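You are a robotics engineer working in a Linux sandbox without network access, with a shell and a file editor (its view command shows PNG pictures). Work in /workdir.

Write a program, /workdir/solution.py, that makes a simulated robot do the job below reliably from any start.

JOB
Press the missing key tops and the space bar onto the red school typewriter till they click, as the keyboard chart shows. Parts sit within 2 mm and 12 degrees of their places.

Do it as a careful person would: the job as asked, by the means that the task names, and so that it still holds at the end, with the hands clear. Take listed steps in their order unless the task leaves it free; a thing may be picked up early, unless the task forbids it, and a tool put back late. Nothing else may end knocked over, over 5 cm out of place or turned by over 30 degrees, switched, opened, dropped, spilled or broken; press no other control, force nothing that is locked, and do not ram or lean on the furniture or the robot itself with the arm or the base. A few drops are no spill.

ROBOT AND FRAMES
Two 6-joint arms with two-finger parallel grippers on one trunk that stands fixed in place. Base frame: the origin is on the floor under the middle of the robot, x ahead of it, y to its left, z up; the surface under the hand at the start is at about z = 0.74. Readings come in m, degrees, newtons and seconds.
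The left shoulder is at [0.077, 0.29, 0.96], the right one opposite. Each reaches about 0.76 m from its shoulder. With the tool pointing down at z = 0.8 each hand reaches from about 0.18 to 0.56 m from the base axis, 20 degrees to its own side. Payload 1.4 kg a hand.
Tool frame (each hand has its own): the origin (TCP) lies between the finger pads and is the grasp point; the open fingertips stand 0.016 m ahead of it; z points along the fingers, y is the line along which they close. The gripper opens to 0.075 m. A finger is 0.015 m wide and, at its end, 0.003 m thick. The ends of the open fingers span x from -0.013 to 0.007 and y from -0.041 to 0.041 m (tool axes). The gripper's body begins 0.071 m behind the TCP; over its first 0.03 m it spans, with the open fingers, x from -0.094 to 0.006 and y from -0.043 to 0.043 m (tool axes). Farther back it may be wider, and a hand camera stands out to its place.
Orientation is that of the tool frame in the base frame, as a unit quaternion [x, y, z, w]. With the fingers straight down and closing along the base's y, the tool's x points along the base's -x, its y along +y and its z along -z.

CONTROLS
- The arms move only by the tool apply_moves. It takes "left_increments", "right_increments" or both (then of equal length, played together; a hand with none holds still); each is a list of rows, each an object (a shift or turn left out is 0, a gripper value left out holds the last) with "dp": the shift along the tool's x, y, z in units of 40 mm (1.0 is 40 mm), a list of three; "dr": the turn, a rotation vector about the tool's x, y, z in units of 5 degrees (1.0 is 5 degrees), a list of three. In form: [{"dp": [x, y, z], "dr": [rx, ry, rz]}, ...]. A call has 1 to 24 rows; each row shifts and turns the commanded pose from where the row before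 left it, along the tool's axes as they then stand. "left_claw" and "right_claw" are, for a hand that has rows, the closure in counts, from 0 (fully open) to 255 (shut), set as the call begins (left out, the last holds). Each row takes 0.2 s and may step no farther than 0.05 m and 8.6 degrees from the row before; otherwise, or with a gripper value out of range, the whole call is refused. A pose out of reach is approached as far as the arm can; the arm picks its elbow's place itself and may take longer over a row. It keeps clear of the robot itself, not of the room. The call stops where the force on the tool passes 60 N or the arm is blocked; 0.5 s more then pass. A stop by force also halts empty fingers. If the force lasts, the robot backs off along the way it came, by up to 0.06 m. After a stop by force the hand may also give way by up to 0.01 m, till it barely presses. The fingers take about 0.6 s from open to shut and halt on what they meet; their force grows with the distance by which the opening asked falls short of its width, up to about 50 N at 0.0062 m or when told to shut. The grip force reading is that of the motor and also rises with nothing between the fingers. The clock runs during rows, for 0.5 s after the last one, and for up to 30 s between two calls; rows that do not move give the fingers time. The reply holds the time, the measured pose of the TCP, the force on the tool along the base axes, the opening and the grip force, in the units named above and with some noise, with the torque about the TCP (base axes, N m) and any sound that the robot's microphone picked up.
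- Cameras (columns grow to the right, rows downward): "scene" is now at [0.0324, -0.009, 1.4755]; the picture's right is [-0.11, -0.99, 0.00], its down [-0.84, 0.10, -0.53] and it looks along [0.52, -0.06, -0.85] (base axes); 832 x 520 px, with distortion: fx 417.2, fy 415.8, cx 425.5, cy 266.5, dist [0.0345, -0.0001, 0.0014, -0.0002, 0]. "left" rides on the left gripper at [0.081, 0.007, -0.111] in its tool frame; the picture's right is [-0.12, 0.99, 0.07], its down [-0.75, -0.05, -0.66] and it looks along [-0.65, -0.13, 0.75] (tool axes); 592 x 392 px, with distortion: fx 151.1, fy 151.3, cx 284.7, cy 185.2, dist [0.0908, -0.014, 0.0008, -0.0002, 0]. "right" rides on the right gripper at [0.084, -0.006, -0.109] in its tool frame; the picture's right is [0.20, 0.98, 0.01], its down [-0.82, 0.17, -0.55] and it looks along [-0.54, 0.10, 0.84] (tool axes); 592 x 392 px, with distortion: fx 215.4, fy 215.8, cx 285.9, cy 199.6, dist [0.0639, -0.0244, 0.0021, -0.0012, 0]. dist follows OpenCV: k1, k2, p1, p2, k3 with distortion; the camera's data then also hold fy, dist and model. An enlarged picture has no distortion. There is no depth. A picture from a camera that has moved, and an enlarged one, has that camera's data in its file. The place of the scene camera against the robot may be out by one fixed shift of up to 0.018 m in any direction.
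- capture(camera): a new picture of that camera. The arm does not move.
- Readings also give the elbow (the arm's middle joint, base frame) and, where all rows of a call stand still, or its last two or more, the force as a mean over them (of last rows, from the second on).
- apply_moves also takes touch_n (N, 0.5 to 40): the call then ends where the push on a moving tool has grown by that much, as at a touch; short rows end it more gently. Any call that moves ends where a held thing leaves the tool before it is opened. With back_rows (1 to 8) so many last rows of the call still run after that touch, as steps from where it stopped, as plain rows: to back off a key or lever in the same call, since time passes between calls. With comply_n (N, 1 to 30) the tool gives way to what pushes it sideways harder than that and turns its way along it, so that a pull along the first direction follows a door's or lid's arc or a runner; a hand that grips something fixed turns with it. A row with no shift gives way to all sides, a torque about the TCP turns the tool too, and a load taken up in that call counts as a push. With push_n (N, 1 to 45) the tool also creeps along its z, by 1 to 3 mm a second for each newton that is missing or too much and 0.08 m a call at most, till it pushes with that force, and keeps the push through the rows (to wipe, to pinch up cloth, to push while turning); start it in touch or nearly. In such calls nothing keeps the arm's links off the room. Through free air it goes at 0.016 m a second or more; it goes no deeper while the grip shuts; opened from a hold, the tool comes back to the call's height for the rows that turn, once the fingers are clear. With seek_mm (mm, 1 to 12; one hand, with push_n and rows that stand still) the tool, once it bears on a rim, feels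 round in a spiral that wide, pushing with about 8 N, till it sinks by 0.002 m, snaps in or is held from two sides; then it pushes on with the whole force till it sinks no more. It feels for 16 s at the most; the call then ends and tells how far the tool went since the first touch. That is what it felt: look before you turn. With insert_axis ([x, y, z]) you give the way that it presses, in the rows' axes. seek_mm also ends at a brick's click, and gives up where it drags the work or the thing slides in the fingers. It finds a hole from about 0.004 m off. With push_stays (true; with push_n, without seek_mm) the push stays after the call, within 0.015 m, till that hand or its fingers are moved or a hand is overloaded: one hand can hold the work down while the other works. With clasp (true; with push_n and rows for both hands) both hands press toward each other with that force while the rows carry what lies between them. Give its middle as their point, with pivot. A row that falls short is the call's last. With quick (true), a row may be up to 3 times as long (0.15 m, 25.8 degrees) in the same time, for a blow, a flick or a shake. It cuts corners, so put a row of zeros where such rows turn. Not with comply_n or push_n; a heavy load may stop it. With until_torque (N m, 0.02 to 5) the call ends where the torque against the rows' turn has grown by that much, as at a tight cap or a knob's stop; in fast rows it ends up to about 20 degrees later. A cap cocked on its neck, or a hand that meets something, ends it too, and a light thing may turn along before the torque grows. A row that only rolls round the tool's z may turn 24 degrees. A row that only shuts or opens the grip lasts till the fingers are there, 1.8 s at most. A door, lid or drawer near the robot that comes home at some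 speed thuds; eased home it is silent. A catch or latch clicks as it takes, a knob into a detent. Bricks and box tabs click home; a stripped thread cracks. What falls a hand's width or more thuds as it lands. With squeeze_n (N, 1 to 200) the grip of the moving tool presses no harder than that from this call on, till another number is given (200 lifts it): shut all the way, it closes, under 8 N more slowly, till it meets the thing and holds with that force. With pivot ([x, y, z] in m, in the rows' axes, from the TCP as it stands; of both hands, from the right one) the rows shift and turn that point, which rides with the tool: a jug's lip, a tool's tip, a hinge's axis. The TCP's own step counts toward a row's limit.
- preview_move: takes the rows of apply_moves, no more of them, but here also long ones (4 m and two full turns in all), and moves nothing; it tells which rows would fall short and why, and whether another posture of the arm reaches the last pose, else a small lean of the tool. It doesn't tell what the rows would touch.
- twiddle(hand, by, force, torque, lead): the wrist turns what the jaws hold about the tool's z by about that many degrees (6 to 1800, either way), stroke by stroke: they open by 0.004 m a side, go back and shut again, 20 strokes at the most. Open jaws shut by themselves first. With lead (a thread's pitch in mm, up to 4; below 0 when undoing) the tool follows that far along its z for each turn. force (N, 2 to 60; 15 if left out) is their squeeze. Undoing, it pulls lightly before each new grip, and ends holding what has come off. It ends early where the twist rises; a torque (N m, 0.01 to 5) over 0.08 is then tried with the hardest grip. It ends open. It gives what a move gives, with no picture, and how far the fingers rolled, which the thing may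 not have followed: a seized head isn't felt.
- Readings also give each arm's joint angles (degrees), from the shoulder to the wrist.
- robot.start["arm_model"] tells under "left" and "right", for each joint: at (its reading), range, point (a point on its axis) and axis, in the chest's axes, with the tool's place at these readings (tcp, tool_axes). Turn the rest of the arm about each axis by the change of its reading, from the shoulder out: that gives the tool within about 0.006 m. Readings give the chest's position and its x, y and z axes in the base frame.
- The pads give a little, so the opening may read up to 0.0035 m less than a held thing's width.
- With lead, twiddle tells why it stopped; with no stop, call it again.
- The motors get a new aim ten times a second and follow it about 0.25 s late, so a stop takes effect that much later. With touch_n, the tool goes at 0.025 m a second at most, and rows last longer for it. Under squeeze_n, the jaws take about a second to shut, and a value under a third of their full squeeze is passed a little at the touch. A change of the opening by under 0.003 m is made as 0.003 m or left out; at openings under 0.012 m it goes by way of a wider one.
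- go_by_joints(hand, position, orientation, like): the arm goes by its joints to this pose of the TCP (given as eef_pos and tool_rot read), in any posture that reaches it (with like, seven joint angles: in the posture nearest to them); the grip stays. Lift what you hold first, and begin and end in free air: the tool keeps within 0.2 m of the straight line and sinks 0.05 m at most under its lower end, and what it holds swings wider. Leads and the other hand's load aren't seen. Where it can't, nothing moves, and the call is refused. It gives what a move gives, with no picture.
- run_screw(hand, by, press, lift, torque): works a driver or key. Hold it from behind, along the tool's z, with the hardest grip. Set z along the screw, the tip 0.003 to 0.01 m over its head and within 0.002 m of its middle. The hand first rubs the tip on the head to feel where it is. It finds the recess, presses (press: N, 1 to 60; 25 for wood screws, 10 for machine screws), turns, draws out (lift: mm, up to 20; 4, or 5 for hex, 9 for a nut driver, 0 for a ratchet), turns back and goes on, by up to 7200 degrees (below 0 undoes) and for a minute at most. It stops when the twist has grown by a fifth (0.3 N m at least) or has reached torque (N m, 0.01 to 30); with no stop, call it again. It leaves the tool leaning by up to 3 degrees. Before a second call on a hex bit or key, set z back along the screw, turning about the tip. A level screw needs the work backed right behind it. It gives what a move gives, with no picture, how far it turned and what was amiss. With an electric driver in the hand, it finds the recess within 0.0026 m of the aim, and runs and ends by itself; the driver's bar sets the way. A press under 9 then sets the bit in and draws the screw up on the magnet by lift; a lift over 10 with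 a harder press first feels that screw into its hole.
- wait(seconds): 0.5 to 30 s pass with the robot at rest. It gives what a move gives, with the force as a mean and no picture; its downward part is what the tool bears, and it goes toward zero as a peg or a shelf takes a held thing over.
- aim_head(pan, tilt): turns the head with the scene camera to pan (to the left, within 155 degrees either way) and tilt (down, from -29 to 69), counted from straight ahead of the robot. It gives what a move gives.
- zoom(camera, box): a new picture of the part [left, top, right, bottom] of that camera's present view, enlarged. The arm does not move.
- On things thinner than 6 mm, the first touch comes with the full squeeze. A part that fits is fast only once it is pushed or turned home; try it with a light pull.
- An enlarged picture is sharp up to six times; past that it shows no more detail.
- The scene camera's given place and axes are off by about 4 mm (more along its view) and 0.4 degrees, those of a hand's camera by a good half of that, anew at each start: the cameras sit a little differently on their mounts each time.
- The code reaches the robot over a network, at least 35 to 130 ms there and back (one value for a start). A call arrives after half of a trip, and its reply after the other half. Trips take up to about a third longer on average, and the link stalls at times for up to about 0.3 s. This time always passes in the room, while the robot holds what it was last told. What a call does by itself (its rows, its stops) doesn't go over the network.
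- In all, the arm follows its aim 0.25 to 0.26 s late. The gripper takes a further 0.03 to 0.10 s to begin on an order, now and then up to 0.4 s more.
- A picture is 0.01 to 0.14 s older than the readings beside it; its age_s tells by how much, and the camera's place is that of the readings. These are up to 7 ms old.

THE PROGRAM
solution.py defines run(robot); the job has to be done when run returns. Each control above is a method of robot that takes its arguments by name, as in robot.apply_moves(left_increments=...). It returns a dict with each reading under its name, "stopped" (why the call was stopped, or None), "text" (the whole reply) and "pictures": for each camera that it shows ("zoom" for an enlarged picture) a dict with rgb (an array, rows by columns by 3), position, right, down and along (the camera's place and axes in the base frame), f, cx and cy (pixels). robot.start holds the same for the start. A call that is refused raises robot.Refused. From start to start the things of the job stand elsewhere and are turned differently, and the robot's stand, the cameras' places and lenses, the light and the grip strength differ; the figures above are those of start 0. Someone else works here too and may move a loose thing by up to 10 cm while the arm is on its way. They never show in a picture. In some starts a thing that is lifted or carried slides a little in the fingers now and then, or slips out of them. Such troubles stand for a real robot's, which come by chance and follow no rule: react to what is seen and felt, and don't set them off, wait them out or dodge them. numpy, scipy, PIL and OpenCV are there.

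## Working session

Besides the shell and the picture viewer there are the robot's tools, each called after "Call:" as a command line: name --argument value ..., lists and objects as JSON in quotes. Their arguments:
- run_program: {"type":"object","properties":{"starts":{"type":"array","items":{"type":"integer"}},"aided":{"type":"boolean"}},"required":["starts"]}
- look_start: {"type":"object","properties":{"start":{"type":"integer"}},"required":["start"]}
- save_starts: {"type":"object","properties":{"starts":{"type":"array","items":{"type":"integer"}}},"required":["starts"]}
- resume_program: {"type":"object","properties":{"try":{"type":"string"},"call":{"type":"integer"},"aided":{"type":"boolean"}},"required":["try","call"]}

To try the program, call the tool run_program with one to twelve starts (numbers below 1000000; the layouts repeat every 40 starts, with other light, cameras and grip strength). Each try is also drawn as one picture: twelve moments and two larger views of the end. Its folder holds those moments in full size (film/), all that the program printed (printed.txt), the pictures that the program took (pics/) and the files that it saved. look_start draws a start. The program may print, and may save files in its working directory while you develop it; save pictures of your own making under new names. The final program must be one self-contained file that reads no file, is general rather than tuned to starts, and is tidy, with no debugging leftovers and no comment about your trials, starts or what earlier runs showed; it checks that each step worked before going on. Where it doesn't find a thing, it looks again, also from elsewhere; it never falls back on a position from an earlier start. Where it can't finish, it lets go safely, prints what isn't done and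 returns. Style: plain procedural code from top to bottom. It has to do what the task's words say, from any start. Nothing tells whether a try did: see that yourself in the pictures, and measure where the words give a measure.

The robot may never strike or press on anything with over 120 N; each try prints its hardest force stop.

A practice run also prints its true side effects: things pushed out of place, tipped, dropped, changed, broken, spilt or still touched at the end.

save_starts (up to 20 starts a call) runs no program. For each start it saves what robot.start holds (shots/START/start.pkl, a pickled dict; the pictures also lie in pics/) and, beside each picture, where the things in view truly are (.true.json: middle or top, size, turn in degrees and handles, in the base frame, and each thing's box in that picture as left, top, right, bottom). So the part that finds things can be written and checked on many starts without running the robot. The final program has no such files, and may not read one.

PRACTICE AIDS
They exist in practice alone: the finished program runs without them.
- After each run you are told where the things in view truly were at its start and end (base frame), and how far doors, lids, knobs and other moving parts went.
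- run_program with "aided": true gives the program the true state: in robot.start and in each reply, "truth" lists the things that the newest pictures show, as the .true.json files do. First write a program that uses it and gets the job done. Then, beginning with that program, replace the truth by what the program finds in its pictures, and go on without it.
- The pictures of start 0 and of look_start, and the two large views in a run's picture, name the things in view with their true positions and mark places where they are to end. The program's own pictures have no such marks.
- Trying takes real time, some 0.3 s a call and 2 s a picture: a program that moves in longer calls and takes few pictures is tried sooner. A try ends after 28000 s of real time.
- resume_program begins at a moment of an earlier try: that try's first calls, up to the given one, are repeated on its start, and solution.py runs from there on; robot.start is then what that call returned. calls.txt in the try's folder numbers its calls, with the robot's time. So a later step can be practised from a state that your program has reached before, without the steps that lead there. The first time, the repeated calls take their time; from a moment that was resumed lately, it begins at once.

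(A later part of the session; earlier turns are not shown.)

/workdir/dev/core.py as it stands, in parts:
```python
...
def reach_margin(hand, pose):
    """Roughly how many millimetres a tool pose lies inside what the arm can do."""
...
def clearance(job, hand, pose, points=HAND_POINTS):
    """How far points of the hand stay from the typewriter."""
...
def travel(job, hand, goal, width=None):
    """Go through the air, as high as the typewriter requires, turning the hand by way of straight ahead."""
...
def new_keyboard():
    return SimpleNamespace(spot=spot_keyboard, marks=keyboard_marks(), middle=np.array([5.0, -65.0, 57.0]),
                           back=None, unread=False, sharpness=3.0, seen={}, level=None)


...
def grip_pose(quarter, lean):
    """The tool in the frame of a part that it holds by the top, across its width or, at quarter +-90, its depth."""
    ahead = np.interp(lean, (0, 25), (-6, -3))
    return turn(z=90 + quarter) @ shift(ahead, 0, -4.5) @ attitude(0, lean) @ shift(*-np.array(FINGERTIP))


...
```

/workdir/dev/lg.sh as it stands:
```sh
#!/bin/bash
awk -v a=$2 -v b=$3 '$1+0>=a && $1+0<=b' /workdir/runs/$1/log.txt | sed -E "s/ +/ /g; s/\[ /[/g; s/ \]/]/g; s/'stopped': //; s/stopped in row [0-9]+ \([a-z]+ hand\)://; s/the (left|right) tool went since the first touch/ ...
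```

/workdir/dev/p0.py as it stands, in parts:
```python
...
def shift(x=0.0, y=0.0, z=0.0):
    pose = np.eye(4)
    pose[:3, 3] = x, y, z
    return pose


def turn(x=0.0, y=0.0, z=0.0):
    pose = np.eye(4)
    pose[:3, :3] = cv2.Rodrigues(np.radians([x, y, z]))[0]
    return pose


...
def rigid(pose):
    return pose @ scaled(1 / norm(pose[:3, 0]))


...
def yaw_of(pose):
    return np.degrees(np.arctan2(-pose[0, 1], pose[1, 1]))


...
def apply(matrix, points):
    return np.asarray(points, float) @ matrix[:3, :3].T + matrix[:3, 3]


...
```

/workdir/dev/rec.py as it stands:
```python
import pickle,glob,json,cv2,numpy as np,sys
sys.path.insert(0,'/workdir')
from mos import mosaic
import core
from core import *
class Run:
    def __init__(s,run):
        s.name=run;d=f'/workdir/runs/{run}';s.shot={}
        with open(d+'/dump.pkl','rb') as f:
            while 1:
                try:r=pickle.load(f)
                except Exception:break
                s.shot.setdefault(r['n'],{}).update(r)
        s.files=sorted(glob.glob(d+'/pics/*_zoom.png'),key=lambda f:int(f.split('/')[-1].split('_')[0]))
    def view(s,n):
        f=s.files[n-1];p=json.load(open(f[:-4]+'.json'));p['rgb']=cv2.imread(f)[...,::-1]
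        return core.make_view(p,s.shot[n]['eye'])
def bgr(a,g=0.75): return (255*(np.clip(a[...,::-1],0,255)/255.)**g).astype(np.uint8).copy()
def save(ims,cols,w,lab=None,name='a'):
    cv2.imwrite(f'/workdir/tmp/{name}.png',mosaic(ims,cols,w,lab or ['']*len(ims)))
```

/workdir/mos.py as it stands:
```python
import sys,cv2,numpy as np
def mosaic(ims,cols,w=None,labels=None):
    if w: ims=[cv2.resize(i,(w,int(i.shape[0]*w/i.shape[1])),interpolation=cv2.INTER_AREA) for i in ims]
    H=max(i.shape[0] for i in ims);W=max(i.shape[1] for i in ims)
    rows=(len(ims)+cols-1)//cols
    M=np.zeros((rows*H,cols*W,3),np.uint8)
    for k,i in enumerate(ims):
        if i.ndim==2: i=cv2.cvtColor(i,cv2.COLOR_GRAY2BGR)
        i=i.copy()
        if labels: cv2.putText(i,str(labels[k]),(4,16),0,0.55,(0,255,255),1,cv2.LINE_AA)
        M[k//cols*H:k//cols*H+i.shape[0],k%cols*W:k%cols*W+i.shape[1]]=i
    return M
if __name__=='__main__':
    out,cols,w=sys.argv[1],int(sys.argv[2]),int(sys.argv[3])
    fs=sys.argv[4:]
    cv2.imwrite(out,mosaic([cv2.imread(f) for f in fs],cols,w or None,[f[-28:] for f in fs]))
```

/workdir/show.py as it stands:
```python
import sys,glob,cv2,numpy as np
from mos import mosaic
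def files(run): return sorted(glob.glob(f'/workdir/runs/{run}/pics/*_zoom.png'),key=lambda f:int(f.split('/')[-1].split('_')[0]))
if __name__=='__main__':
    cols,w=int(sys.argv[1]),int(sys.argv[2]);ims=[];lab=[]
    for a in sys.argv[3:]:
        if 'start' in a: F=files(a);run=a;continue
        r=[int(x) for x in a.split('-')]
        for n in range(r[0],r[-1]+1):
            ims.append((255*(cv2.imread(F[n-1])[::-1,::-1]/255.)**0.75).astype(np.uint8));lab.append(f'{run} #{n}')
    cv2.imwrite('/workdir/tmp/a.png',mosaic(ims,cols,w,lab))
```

View /workdir/tmp/a.png

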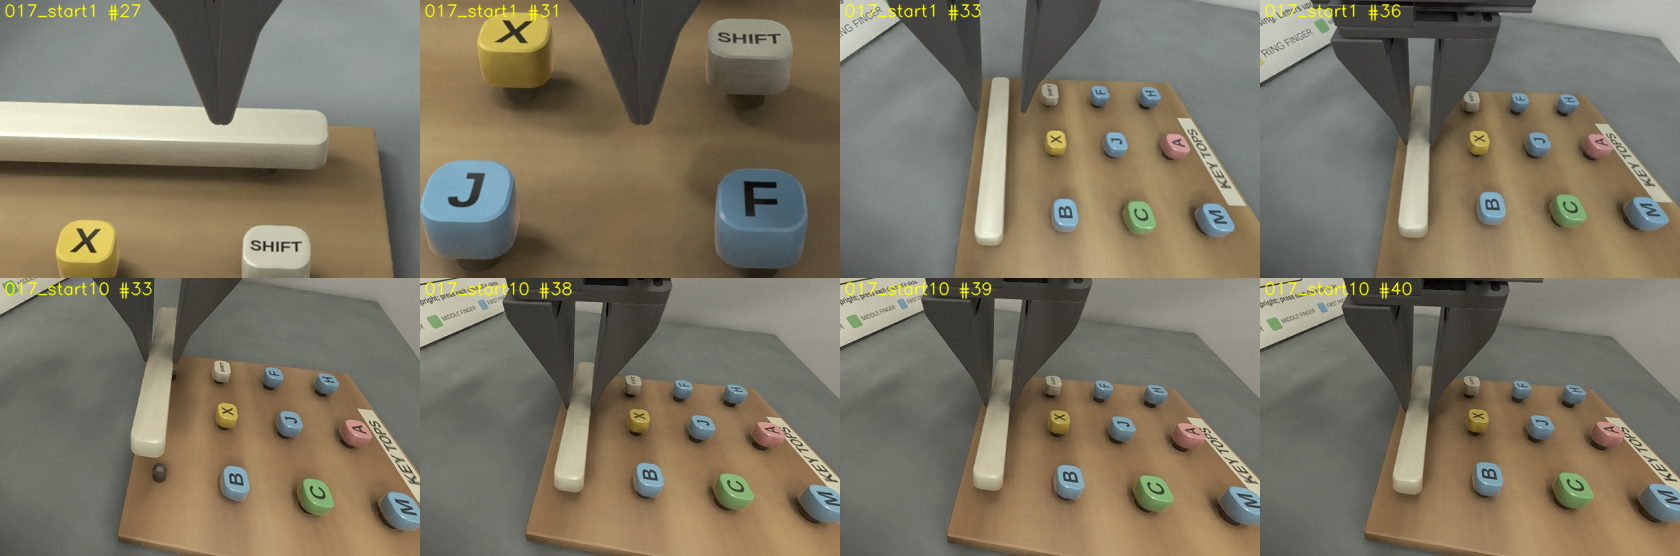

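```bash
cd /workdir && grep -m2 "60 N" runs/017_start1/log.txt runs/017_start9/log.txt runs/017_start11/log.txt | cut -c1-230; dev/lg.sh 017_start10 42 52 200;  dev/lg.sh 017_start6 0 30 60 | grep -v peg | tr '\n' ';'; dev/lg.sh 017_start8 30 50 100 | grep -E "PART|found"; grep -E "found|peg" runs/017_start8/log.txt | head -30 | cut -c1-70 | tr -s ' ' | tr '\n' ';'; python3 show.py 4 420 017_start10 29-32 017_start6 1 6-12
```

```text
runs/017_start1/log.txt:  67.3   ! {'stopped': 'stopped in row 20 (right hand): the force on the tool passed its limit at 60 N (the readings are from after the stop); ', 'stops so far': '1, the hardest at 60 N'}
runs/017_start1/log.txt:  68.9   ! {'stops so far': '1, the hardest at 60 N'}
runs/017_start9/log.txt: 600.6   ! {'stopped': 'stopped in row 1 (left hand): the force on the tool passed its limit at 60 N (the readings are from after the stop); ', 'stops so far': '1, the hardest at 60 N'}
runs/017_start9/log.txt: 601.6   ! {'stops so far': '1, the hardest at 60 N'}
 43.8 gripped 13.3 14.06 38.5 [2.41 0.25 12.16] [-0.06 -0.17 0.27] #29 (14, 14, 24, 24, 0.14) [-0.1, 0.0, 0.4]
 46.8 ! {'right hand out of reach, approached as far as the arm can': 'row 2 (row 2: joint 4 at its end (1 is at the shoulder); short by 0.012 m and 0.0 degrees)'}
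 47.8 ! {'right hand out of reach, approached as far as the arm can': 'row 2 (row 2: joint 4 at its end (1 is at the shoulder); short by 0.005 m and 3.0 degrees)'}
 47.8 LOST #30 (0, 0, 0, 0, inf) None
 49.1 ! {'right hand out of reach, approached as far as the arm can': 'row 3 (row 3: joint 4 at its end (1 is at the shoulder); short by 0.011 m and 0.0 degrees)'}
 49.1 spot #31 spot_keyboard 0.68
 49.1 SETBACK lost from sight
 49.1 [{'name': 'space bar', 'centre': [0.56, -0.218, 0.883], 'size': [0.119, 0.014, 0.01], 'yaw': 117.0, 'tilt': 0, 'foot_top_z': [0.878, 0.889]}]
 50.5 ! {'right hand out of reach, approached as far as the arm can': 'row 2 (row 2: joint 4 at its end (1 is at the shoulder); short by 0.008 m and 0.0 degrees)'}
 4.8 spot #1 spot_rack 0.86; 4.8 found #2 (7, 7, 64, 64, 0.14) [381.46 300.8 767.41] -99; 4.8 bar 0; 4.8 spot #4 spot_keyboard 0.86; 4.8 found #5 (24, 24, 0, 0, 0.44) [501.85 17.71 747.24] -76; 4.8 spot #6 spot_rack 0.5; 11.2 spot #7 spot_rack 0.49; 11.2 spot #8 spot_rack 0.51; 11.2 spot #9 spot_rack 0.58; 11.2 spot #10 spot_rack 0.54; 11.2 spot #11 spot_rack 0.57; 11.2 spot #12 spot_rack 0.49; 17.6 spot #13 spot_rack 0.55; 17.6 spot #14 spot_rack 0.54; 17.6 spot #15 spot_rack 0.58; 23.9 spot #16 spot_rack 0.52; 23.9 spot #17 spot_rack 0.53; 23.9 spot #18 spot_rack 0.5; 29.8 spot #19 spot_rack 0.48; 29.8 spot #20 spot_rack 0.54; 29.8 spot #21 spot_rack 0.48; 29.8 spot #22 spot_rack 0.49; 29.8 spot #23 spot_rack 0.5; 29.8 spot #24 spot_rack 0.78; 35.5 PART space bar right 5.06 -90.0 30.0 [7.2 -126.3] 2.3
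 42.0 PART SHIFT right 35 0.0 28.0 [111.25 -106.5] 2.51
 4.9 found #2 (7, 7, 64, 64, 0.14) [554.19 190.31 773.12] -98.6; 4.9 peg 8 Z [0.98 0.91]; 4.9 peg 0 S [0.94 0.86]; 4.9 peg 7 F [0.48 0.18]; 4.9 peg 6 V [0.99 0.32]; 4.9 peg 5 G [0.98 0.72]; 4.9 peg 4 N [0.4 0.34]; 4.9 peg 1 J [0.72 0.39]; 4.9 peg 2 K [0.39 0.21]; 4.9 peg 3 L [0.99 0.54]; 4.9 found #7 (24, 24, 0, 0, 0.37) [685.68 -95.61 765.49] -102.0; 11.1 found #10 (7, 7, 61, 61, 0.13) [ 484.14 -367.01 766.66] -95.04; 11.1 peg 2 SHIFT [0.97 0.67]; 11.1 peg 6 M [0.98 0.54]; 11.1 peg 8 H [0.97 0.92]; 11.1 peg 0 B [0.95 0.82]; 11.1 peg 5 F [0.97 0.46]; 11.1 peg 3 C [0.97 0.56]; 11.1 peg 4 D [0.56 0.63]; 11.1 peg 1 X [0.96 0.9 ]; 11.1 peg 7 A [0.99 0.35]; 45.7 on peg 0.45 [ 0.76 -3.22 0. ]; 57.2 found #36 (24, 24, 0, 0, 0.16) [ 646.95 -106.42 740.34] -100.5; 72.3 on peg 0.96 [-0.06 0.03 0. ]; 97.1 on peg 0.93 [-0.02 0.15 0. ]; 127.8 on peg 0.98 [-0.04 -0.08 0. ]; 141.7 on peg 0.94 [-0.12 0.24 0. ]; 169.8 on peg 0.96 [-0.03 0.36 0. ]; 202.2 on peg 0.97 [-0.03 -0.15 0. ]; 212.8 on peg 0.94 [0.15 0.09 0. ];
```

View /workdir/tmp/a.png

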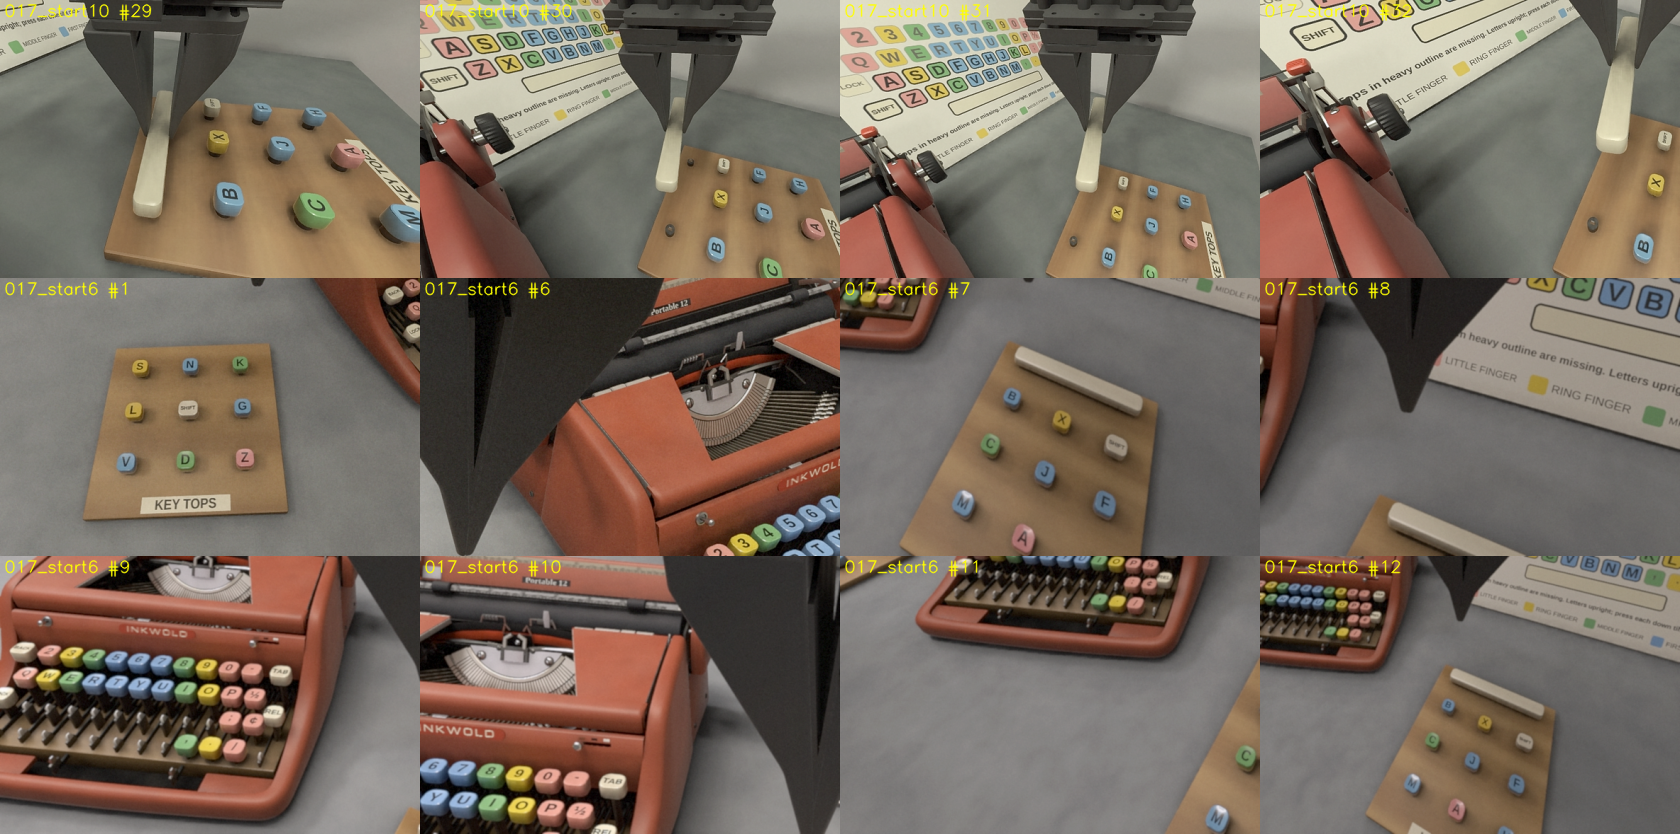

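```bash
cd /workdir/dev && cat > t2.py <<'E'
from rec import *
R=Run('017_start1')
kb=[s for n,s in R.shot.items() if 'back' in s and not s['back']][0]
print(kb['n'],kb['prior'][:3,3],yaw_of(kb['prior']),kb['pose'][:3,3],yaw_of(kb['pose']))
job=SimpleNamespace(size=.9254,keyboard=new_keyboard());job.keyboard.level=rigid(kb['prior'])
start=shift(z=35)@R.shot[36]['tool']
for yaw in (0,180):
    goal=rigid(kb['prior']@shift(7,-126,37)@turn(z=yaw))@shift(z=45)@grip_pose(-90,10)
    core.tool_pose=lambda j,h:start
    def fol(j,h,poses,w):
        for i,p in enumerate(poses):
            if i%2: print(i+1,p[:3,3].round(),round(yaw_of(p)),'cam',apply(p,(84,0,-109)).round(),round(reach_margin(h,p)),round(clearance(j,h,p)))
        j.now={'stopped':None}
    core.follow=fol;travel(job,'right',goal)
print(R.shot[37]['tool'][:3,3])
E
python3 t2.py; ls ../runs/017_start1/film; cat kin.py | head -60; grep -A12 -i "plate" ../runs/0{07,08,09,10,11,12,13,14}*/printed.txt | head -20
```

```text
00_0s.png
01_23s.png
02_57s.png
03_80s.png
04_106s.png
05_148s.png
06_186s.png
07_284s.png
08_360s.png
09_445s.png
10_615s.png
11_669s.png
import numpy as np, cv2
from scipy.spatial.transform import Rotation as Rot

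def rot(v): return cv2.Rodrigues(np.asarray(v,float))[0]
def rotvec(R): return Rot.from_matrix(R).as_rotvec()
def frame(R,p):
    T=np.eye(4);T[:3,:3]=R;T[:3,3]=p;return T
inv=np.linalg.inv
def unit(v): return np.asarray(v,float)/np.linalg.norm(v)
def Rz(d): return rot([0,0,np.radians(d)])
def Ry(d): return rot([0,np.radians(d),0])
def Rx(d): return rot([np.radians(d),0,0])
def tool(heading,lean):
    return Rz(heading)@Ry(-lean)@np.diag([-1.,1,-1])
J=[0,1,3,4,5,6]
def arm_of(start,h):
    m=start['arm_model'][h]
    C=frame(np.array(start['chest axes']).T,start['chest position'])
    a=dict(at=np.array(m['at'])[J],lim=np.array(m['range'])[J])
    a['pt']=np.array(m['point'])[J]@C[:3,:3].T+C[:3,3]
    a['ax']=np.array([unit(C[:3,:3]@v) for v in np.array(m['axis'])[J]])
    a['T']=C@frame(Rot.from_matrix(np.array(m['tool_axes']).T).as_matrix(),m['tcp'])
    return a
def fk(a,q,full=False):
    T=np.eye(4);P=[];A=[]
    for p,w,d in zip(a['pt'],a['ax'],np.radians(q-a['at'])):
        P.append(T[:3,:3]@p+T[:3,3]);A.append(T[:3,:3]@w)
        R=rot(w*d);T=T@frame(R,p-R@p)
    T=T@a['T']
    return (T,np.array(P),np.array(A)) if full else T
def ik(a,G,q=None,margin=3):
    q=np.array([20,35,70,50,90,0.]) if q is None else np.array(q,float)
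    lo=a['lim'][:,0]+margin;hi=a['lim'][:,1]-margin;lo[2]=22
    for i in range(40):
        T,P,A=fk(a,q,True)
        e=np.r_[G[:3,3]-T[:3,3],0.2*rotvec(G[:3,:3]@T[:3,:3].T)]
        if np.linalg.norm(e)<1e-4: return q
        Jm=np.c_[np.cross(A,T[:3,3]-P),0.2*A].T
        d=np.degrees(np.linalg.solve(Jm.T@Jm+1e-5*np.eye(6),Jm.T@e))
        q=np.clip(q+d*min(1,25/np.abs(d).max()),lo,hi)
    return None
def pose(r,h):
    return frame(Rot.from_quat(r[h+'_tool_rot']).as_matrix(),r[h+'_eef_pos'])
def joints(r,h): return np.array(r[h+'_joint angles'])[J]
def campose(p):
    return frame(Rot.from_matrix(np.array([p['right'],p['down'],p['along']]).T).as_matrix(),p['position'])
def rows_of(T0,Ts):
    rows=[]
    for T in Ts:
        D=inv(T0)@T
        rows.append({'dp':[float(x) for x in D[:3,3]/0.04],'dr':[float(x) for x in np.degrees(rotvec(D[:3,:3]))/5]});T0=T
    return rows
def line(T0,T1,step=0.03,turn=6):
    rv=rotvec(T0[:3,:3].T@T1[:3,:3]);d=T1[:3,3]-T0[:3,3]
    n=int(max(1,np.ceil(np.linalg.norm(d)/step),np.ceil(np.degrees(np.linalg.norm(rv))/turn)))
    return [frame(T0[:3,:3]@rot(rv*i/n),T0[:3,3]+d*i/n) for i in range(1,n+1)]
class Bot:
    def __init__(s,robot,start=None):
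        s.robot=robot;s.r=robot.start;st=start or robot.start
        s.arm={h:arm_of(st,h) for h in('left','right')}Traceback (most recent call last):
  File "/workdir/dev/t2.py", line 4, in <module>
    print(kb['n'],kb['prior'][:3,3],yaw_of(kb['prior']),kb['pose'][:3,3],yaw_of(kb['pose']))
                                                        ~~~~~~~~~~^^^^^^
TypeError: 'NoneType' object is not subscriptable
```

View /workdir/runs/017_start1/film.png

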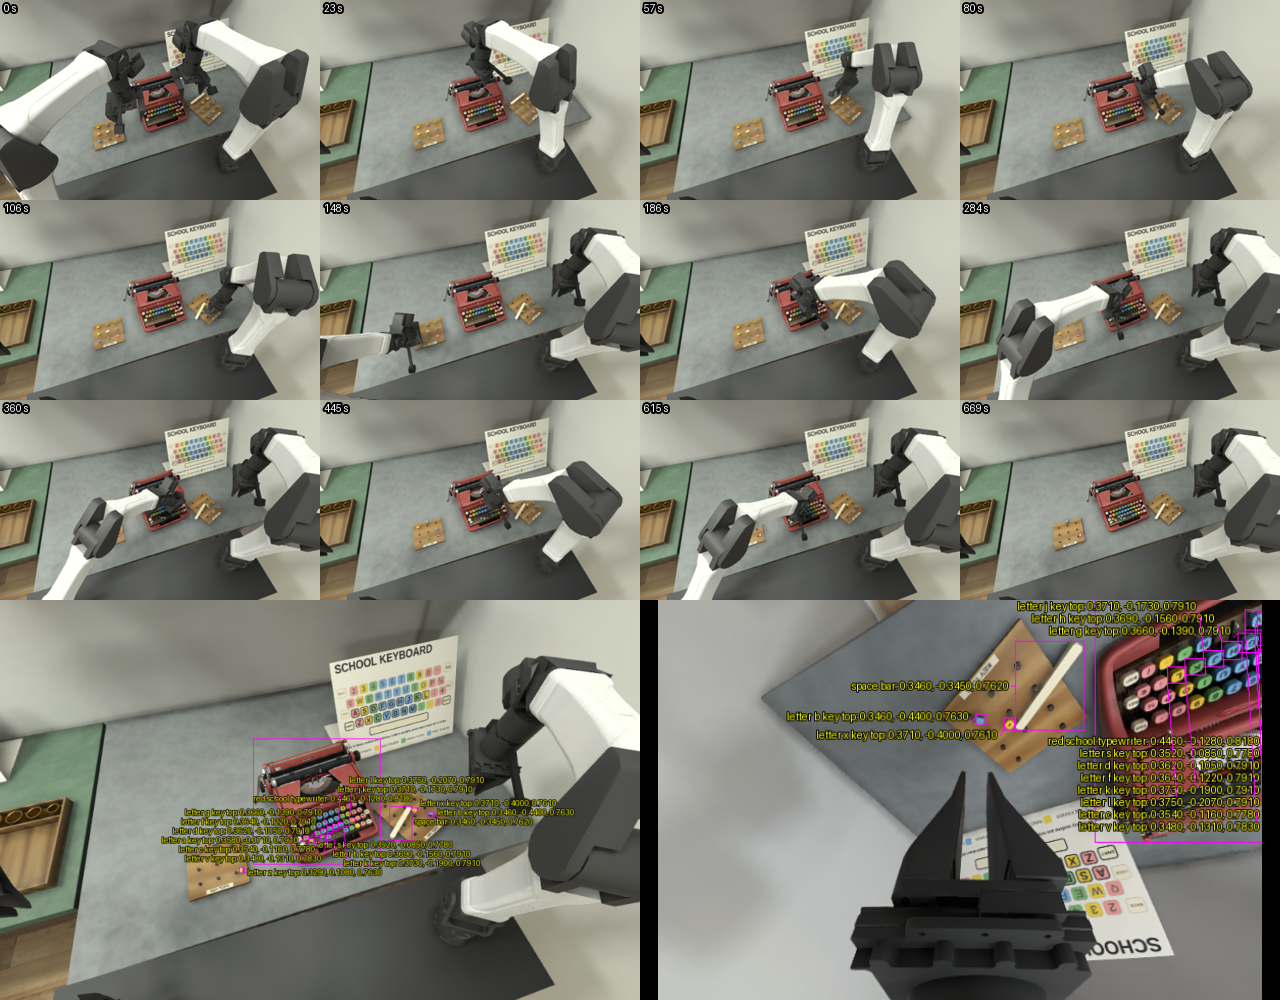

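```bash
cd /workdir/dev && sed -i "s/,kb\['pose'\]\[:3,3\],yaw_of(kb\['pose'\]))/)/" t2.py && python3 t2.py; cat reach.py | head -40; grep -n "plate\|0.183\|0.227" -r ../runs/01[0-5]*/solution.py | head
```

```text
42 [ 496.46 -131.91  730.32] -81.09155225344409
2 [ 420. -330.  821.] -69 cam [ 381. -234.  911.] 99 60
4 [ 405. -260.  821.] -74 cam [ 375. -162.  913.] 80 60
6 [ 390. -190.  822.] -79 cam [369. -90. 914.] 46 60
8 [ 382. -155.  822.] -81 cam [366. -55. 915.] 30 60
2 [ 426. -357.  821.] -60 cam [ 371. -268.  911.] 103 60
4 [ 422. -339.  821.] -46 cam [ 348. -266.  911.] 106 61
6 [ 418. -322.  821.] -32 cam [ 329. -269.  911.] 108 61
8 [ 415. -305.  821.] -18 cam [ 316. -274.  912.] 109 68
10 [ 411. -287.  821.] -4 cam [ 308. -281.  912.] 109 69
12 [ 407. -270.  821.] 9 cam [ 305. -288.  912.] 109 69
14 [ 403. -253.  822.] 23 cam [ 309. -294.  913.] 108 69
16 [ 399. -235.  822.] 37 cam [ 318. -298.  913.] 106 69
18 [ 396. -218.  822.] 51 cam [ 331. -298.  913.] 104 59
20 [ 392. -201.  822.] 64 cam [ 348. -293.  914.] 101 59
22 [ 388. -183.  822.] 78 cam [ 368. -283.  914.] 97 60
24 [ 384. -166.  822.] 92 cam [ 388. -268.  915.] 93 60
26 [ 382. -158.  822.] 99 cam [ 398. -258.  915.] 91 60
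[ 403.1 -421.2  822.1]
from exp import *
import json,glob
def cik(h,T):
    s=1 if h=='right' else -1
    x,z=T[:3,0],T[:3,2]
    w=T[:3,3]-0.166*z-0.045*x-[0.06,-0.3*s,0.96]
    phi=np.arctan2(w[1],w[0]);er=np.array([np.cos(phi),np.sin(phi),0]);en=np.array([-er[1],er[0],0])
    d=unit(z-en*(z@en));j4=w-0.074*d
    r,hz=j4@er-0.02,j4[2];D=np.hypot(r,hz);L1,L2=0.264,0.2523
    bend=np.arccos(np.clip((D*D-L1*L1-L2*L2)/(2*L1*L2),-1,1))
    q2=np.arctan2(r,hz)-np.arctan2(L2*np.sin(bend),L1+L2*np.cos(bend));q3=bend+np.radians(13.77)
    q4=np.arctan2(d@er,d[2])%(2*np.pi)-q2-q3
    q5=np.pi/2-s*np.arcsin(z@en)
    a=np.cross(en,d);q6=np.arctan2(np.cross(a,x)@z,a@x)*s
    q=np.degrees([s*phi,q2,q3,q4,q5,q6])
    return q,min((0.5163-D)*1000,(88-abs(q[3]))*2,(118-abs(q[5]))*2,(88-abs(q[4]-90))*2)
def layout(s):
    T={}
    for f in glob.glob(f'/workdir/shots/{s}/pics/*.true.json'):
        for t in json.load(open(f))['things']: T[t['name']]=t
    t=T['red school typewriter'];sc=t['size'][0]/0.35;z=t['foot_top_z'][0]
    W=frame(Rz(t['yaw']),[*t['centre'][:2],z]);R={}
    for h in RK:
        c=[(T[f'letter {n.lower()} key top'],v) for n,v in RK[h].items() if f'letter {n.lower()} key top' in T]
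        if c:
            o=np.array([t['centre']-Rz(t['yaw'])@v*sc for t,v in c]);assert o.std(0).max()<0.002,s
            R[h]=frame(Rz(c[0][0]['yaw']),o.mean(0)+[0,0,0.0045])
    return sc,W,R
if __name__=='__main__':
  st=pickle.load(open('/workdir/shots/0/start.pkl','rb'))
  for h in('left','right'):
    a=arm_of(st,h);q=np.array([20,40,60,30,110,70.]);print(cik(h,fk(a,q)))
  ST=dict(STEM);ST['sl']=np.array([-94.7,-106,39.4])/1000;ST['sr']=np.array([111.2,-106,39.4])/1000;ST['bar']=np.array([5.5,-126,36])/1000
  for s in range(40):
    sc,W,R=layout(s)
    line=f'{s:2d} yaw {np.degrees(np.arctan2(W[1,0],W[0,0])):5.0f} '
    def marg(h,F,p,k,l): return min(cik(h,F@tr(p*sc+[0,0,dz])@grip(l,-0.003,0.0045,90+k))[1] for dz in(0,0.03))
    for h in R:
        for n in list(RK[h])[:9]+(['bar'] if h=='right' else []):
            src=RK[h].get(n,np.array([0,0.083,0]));dst=ST[n if n!='SHIFT' else 's'+h[0]]
```

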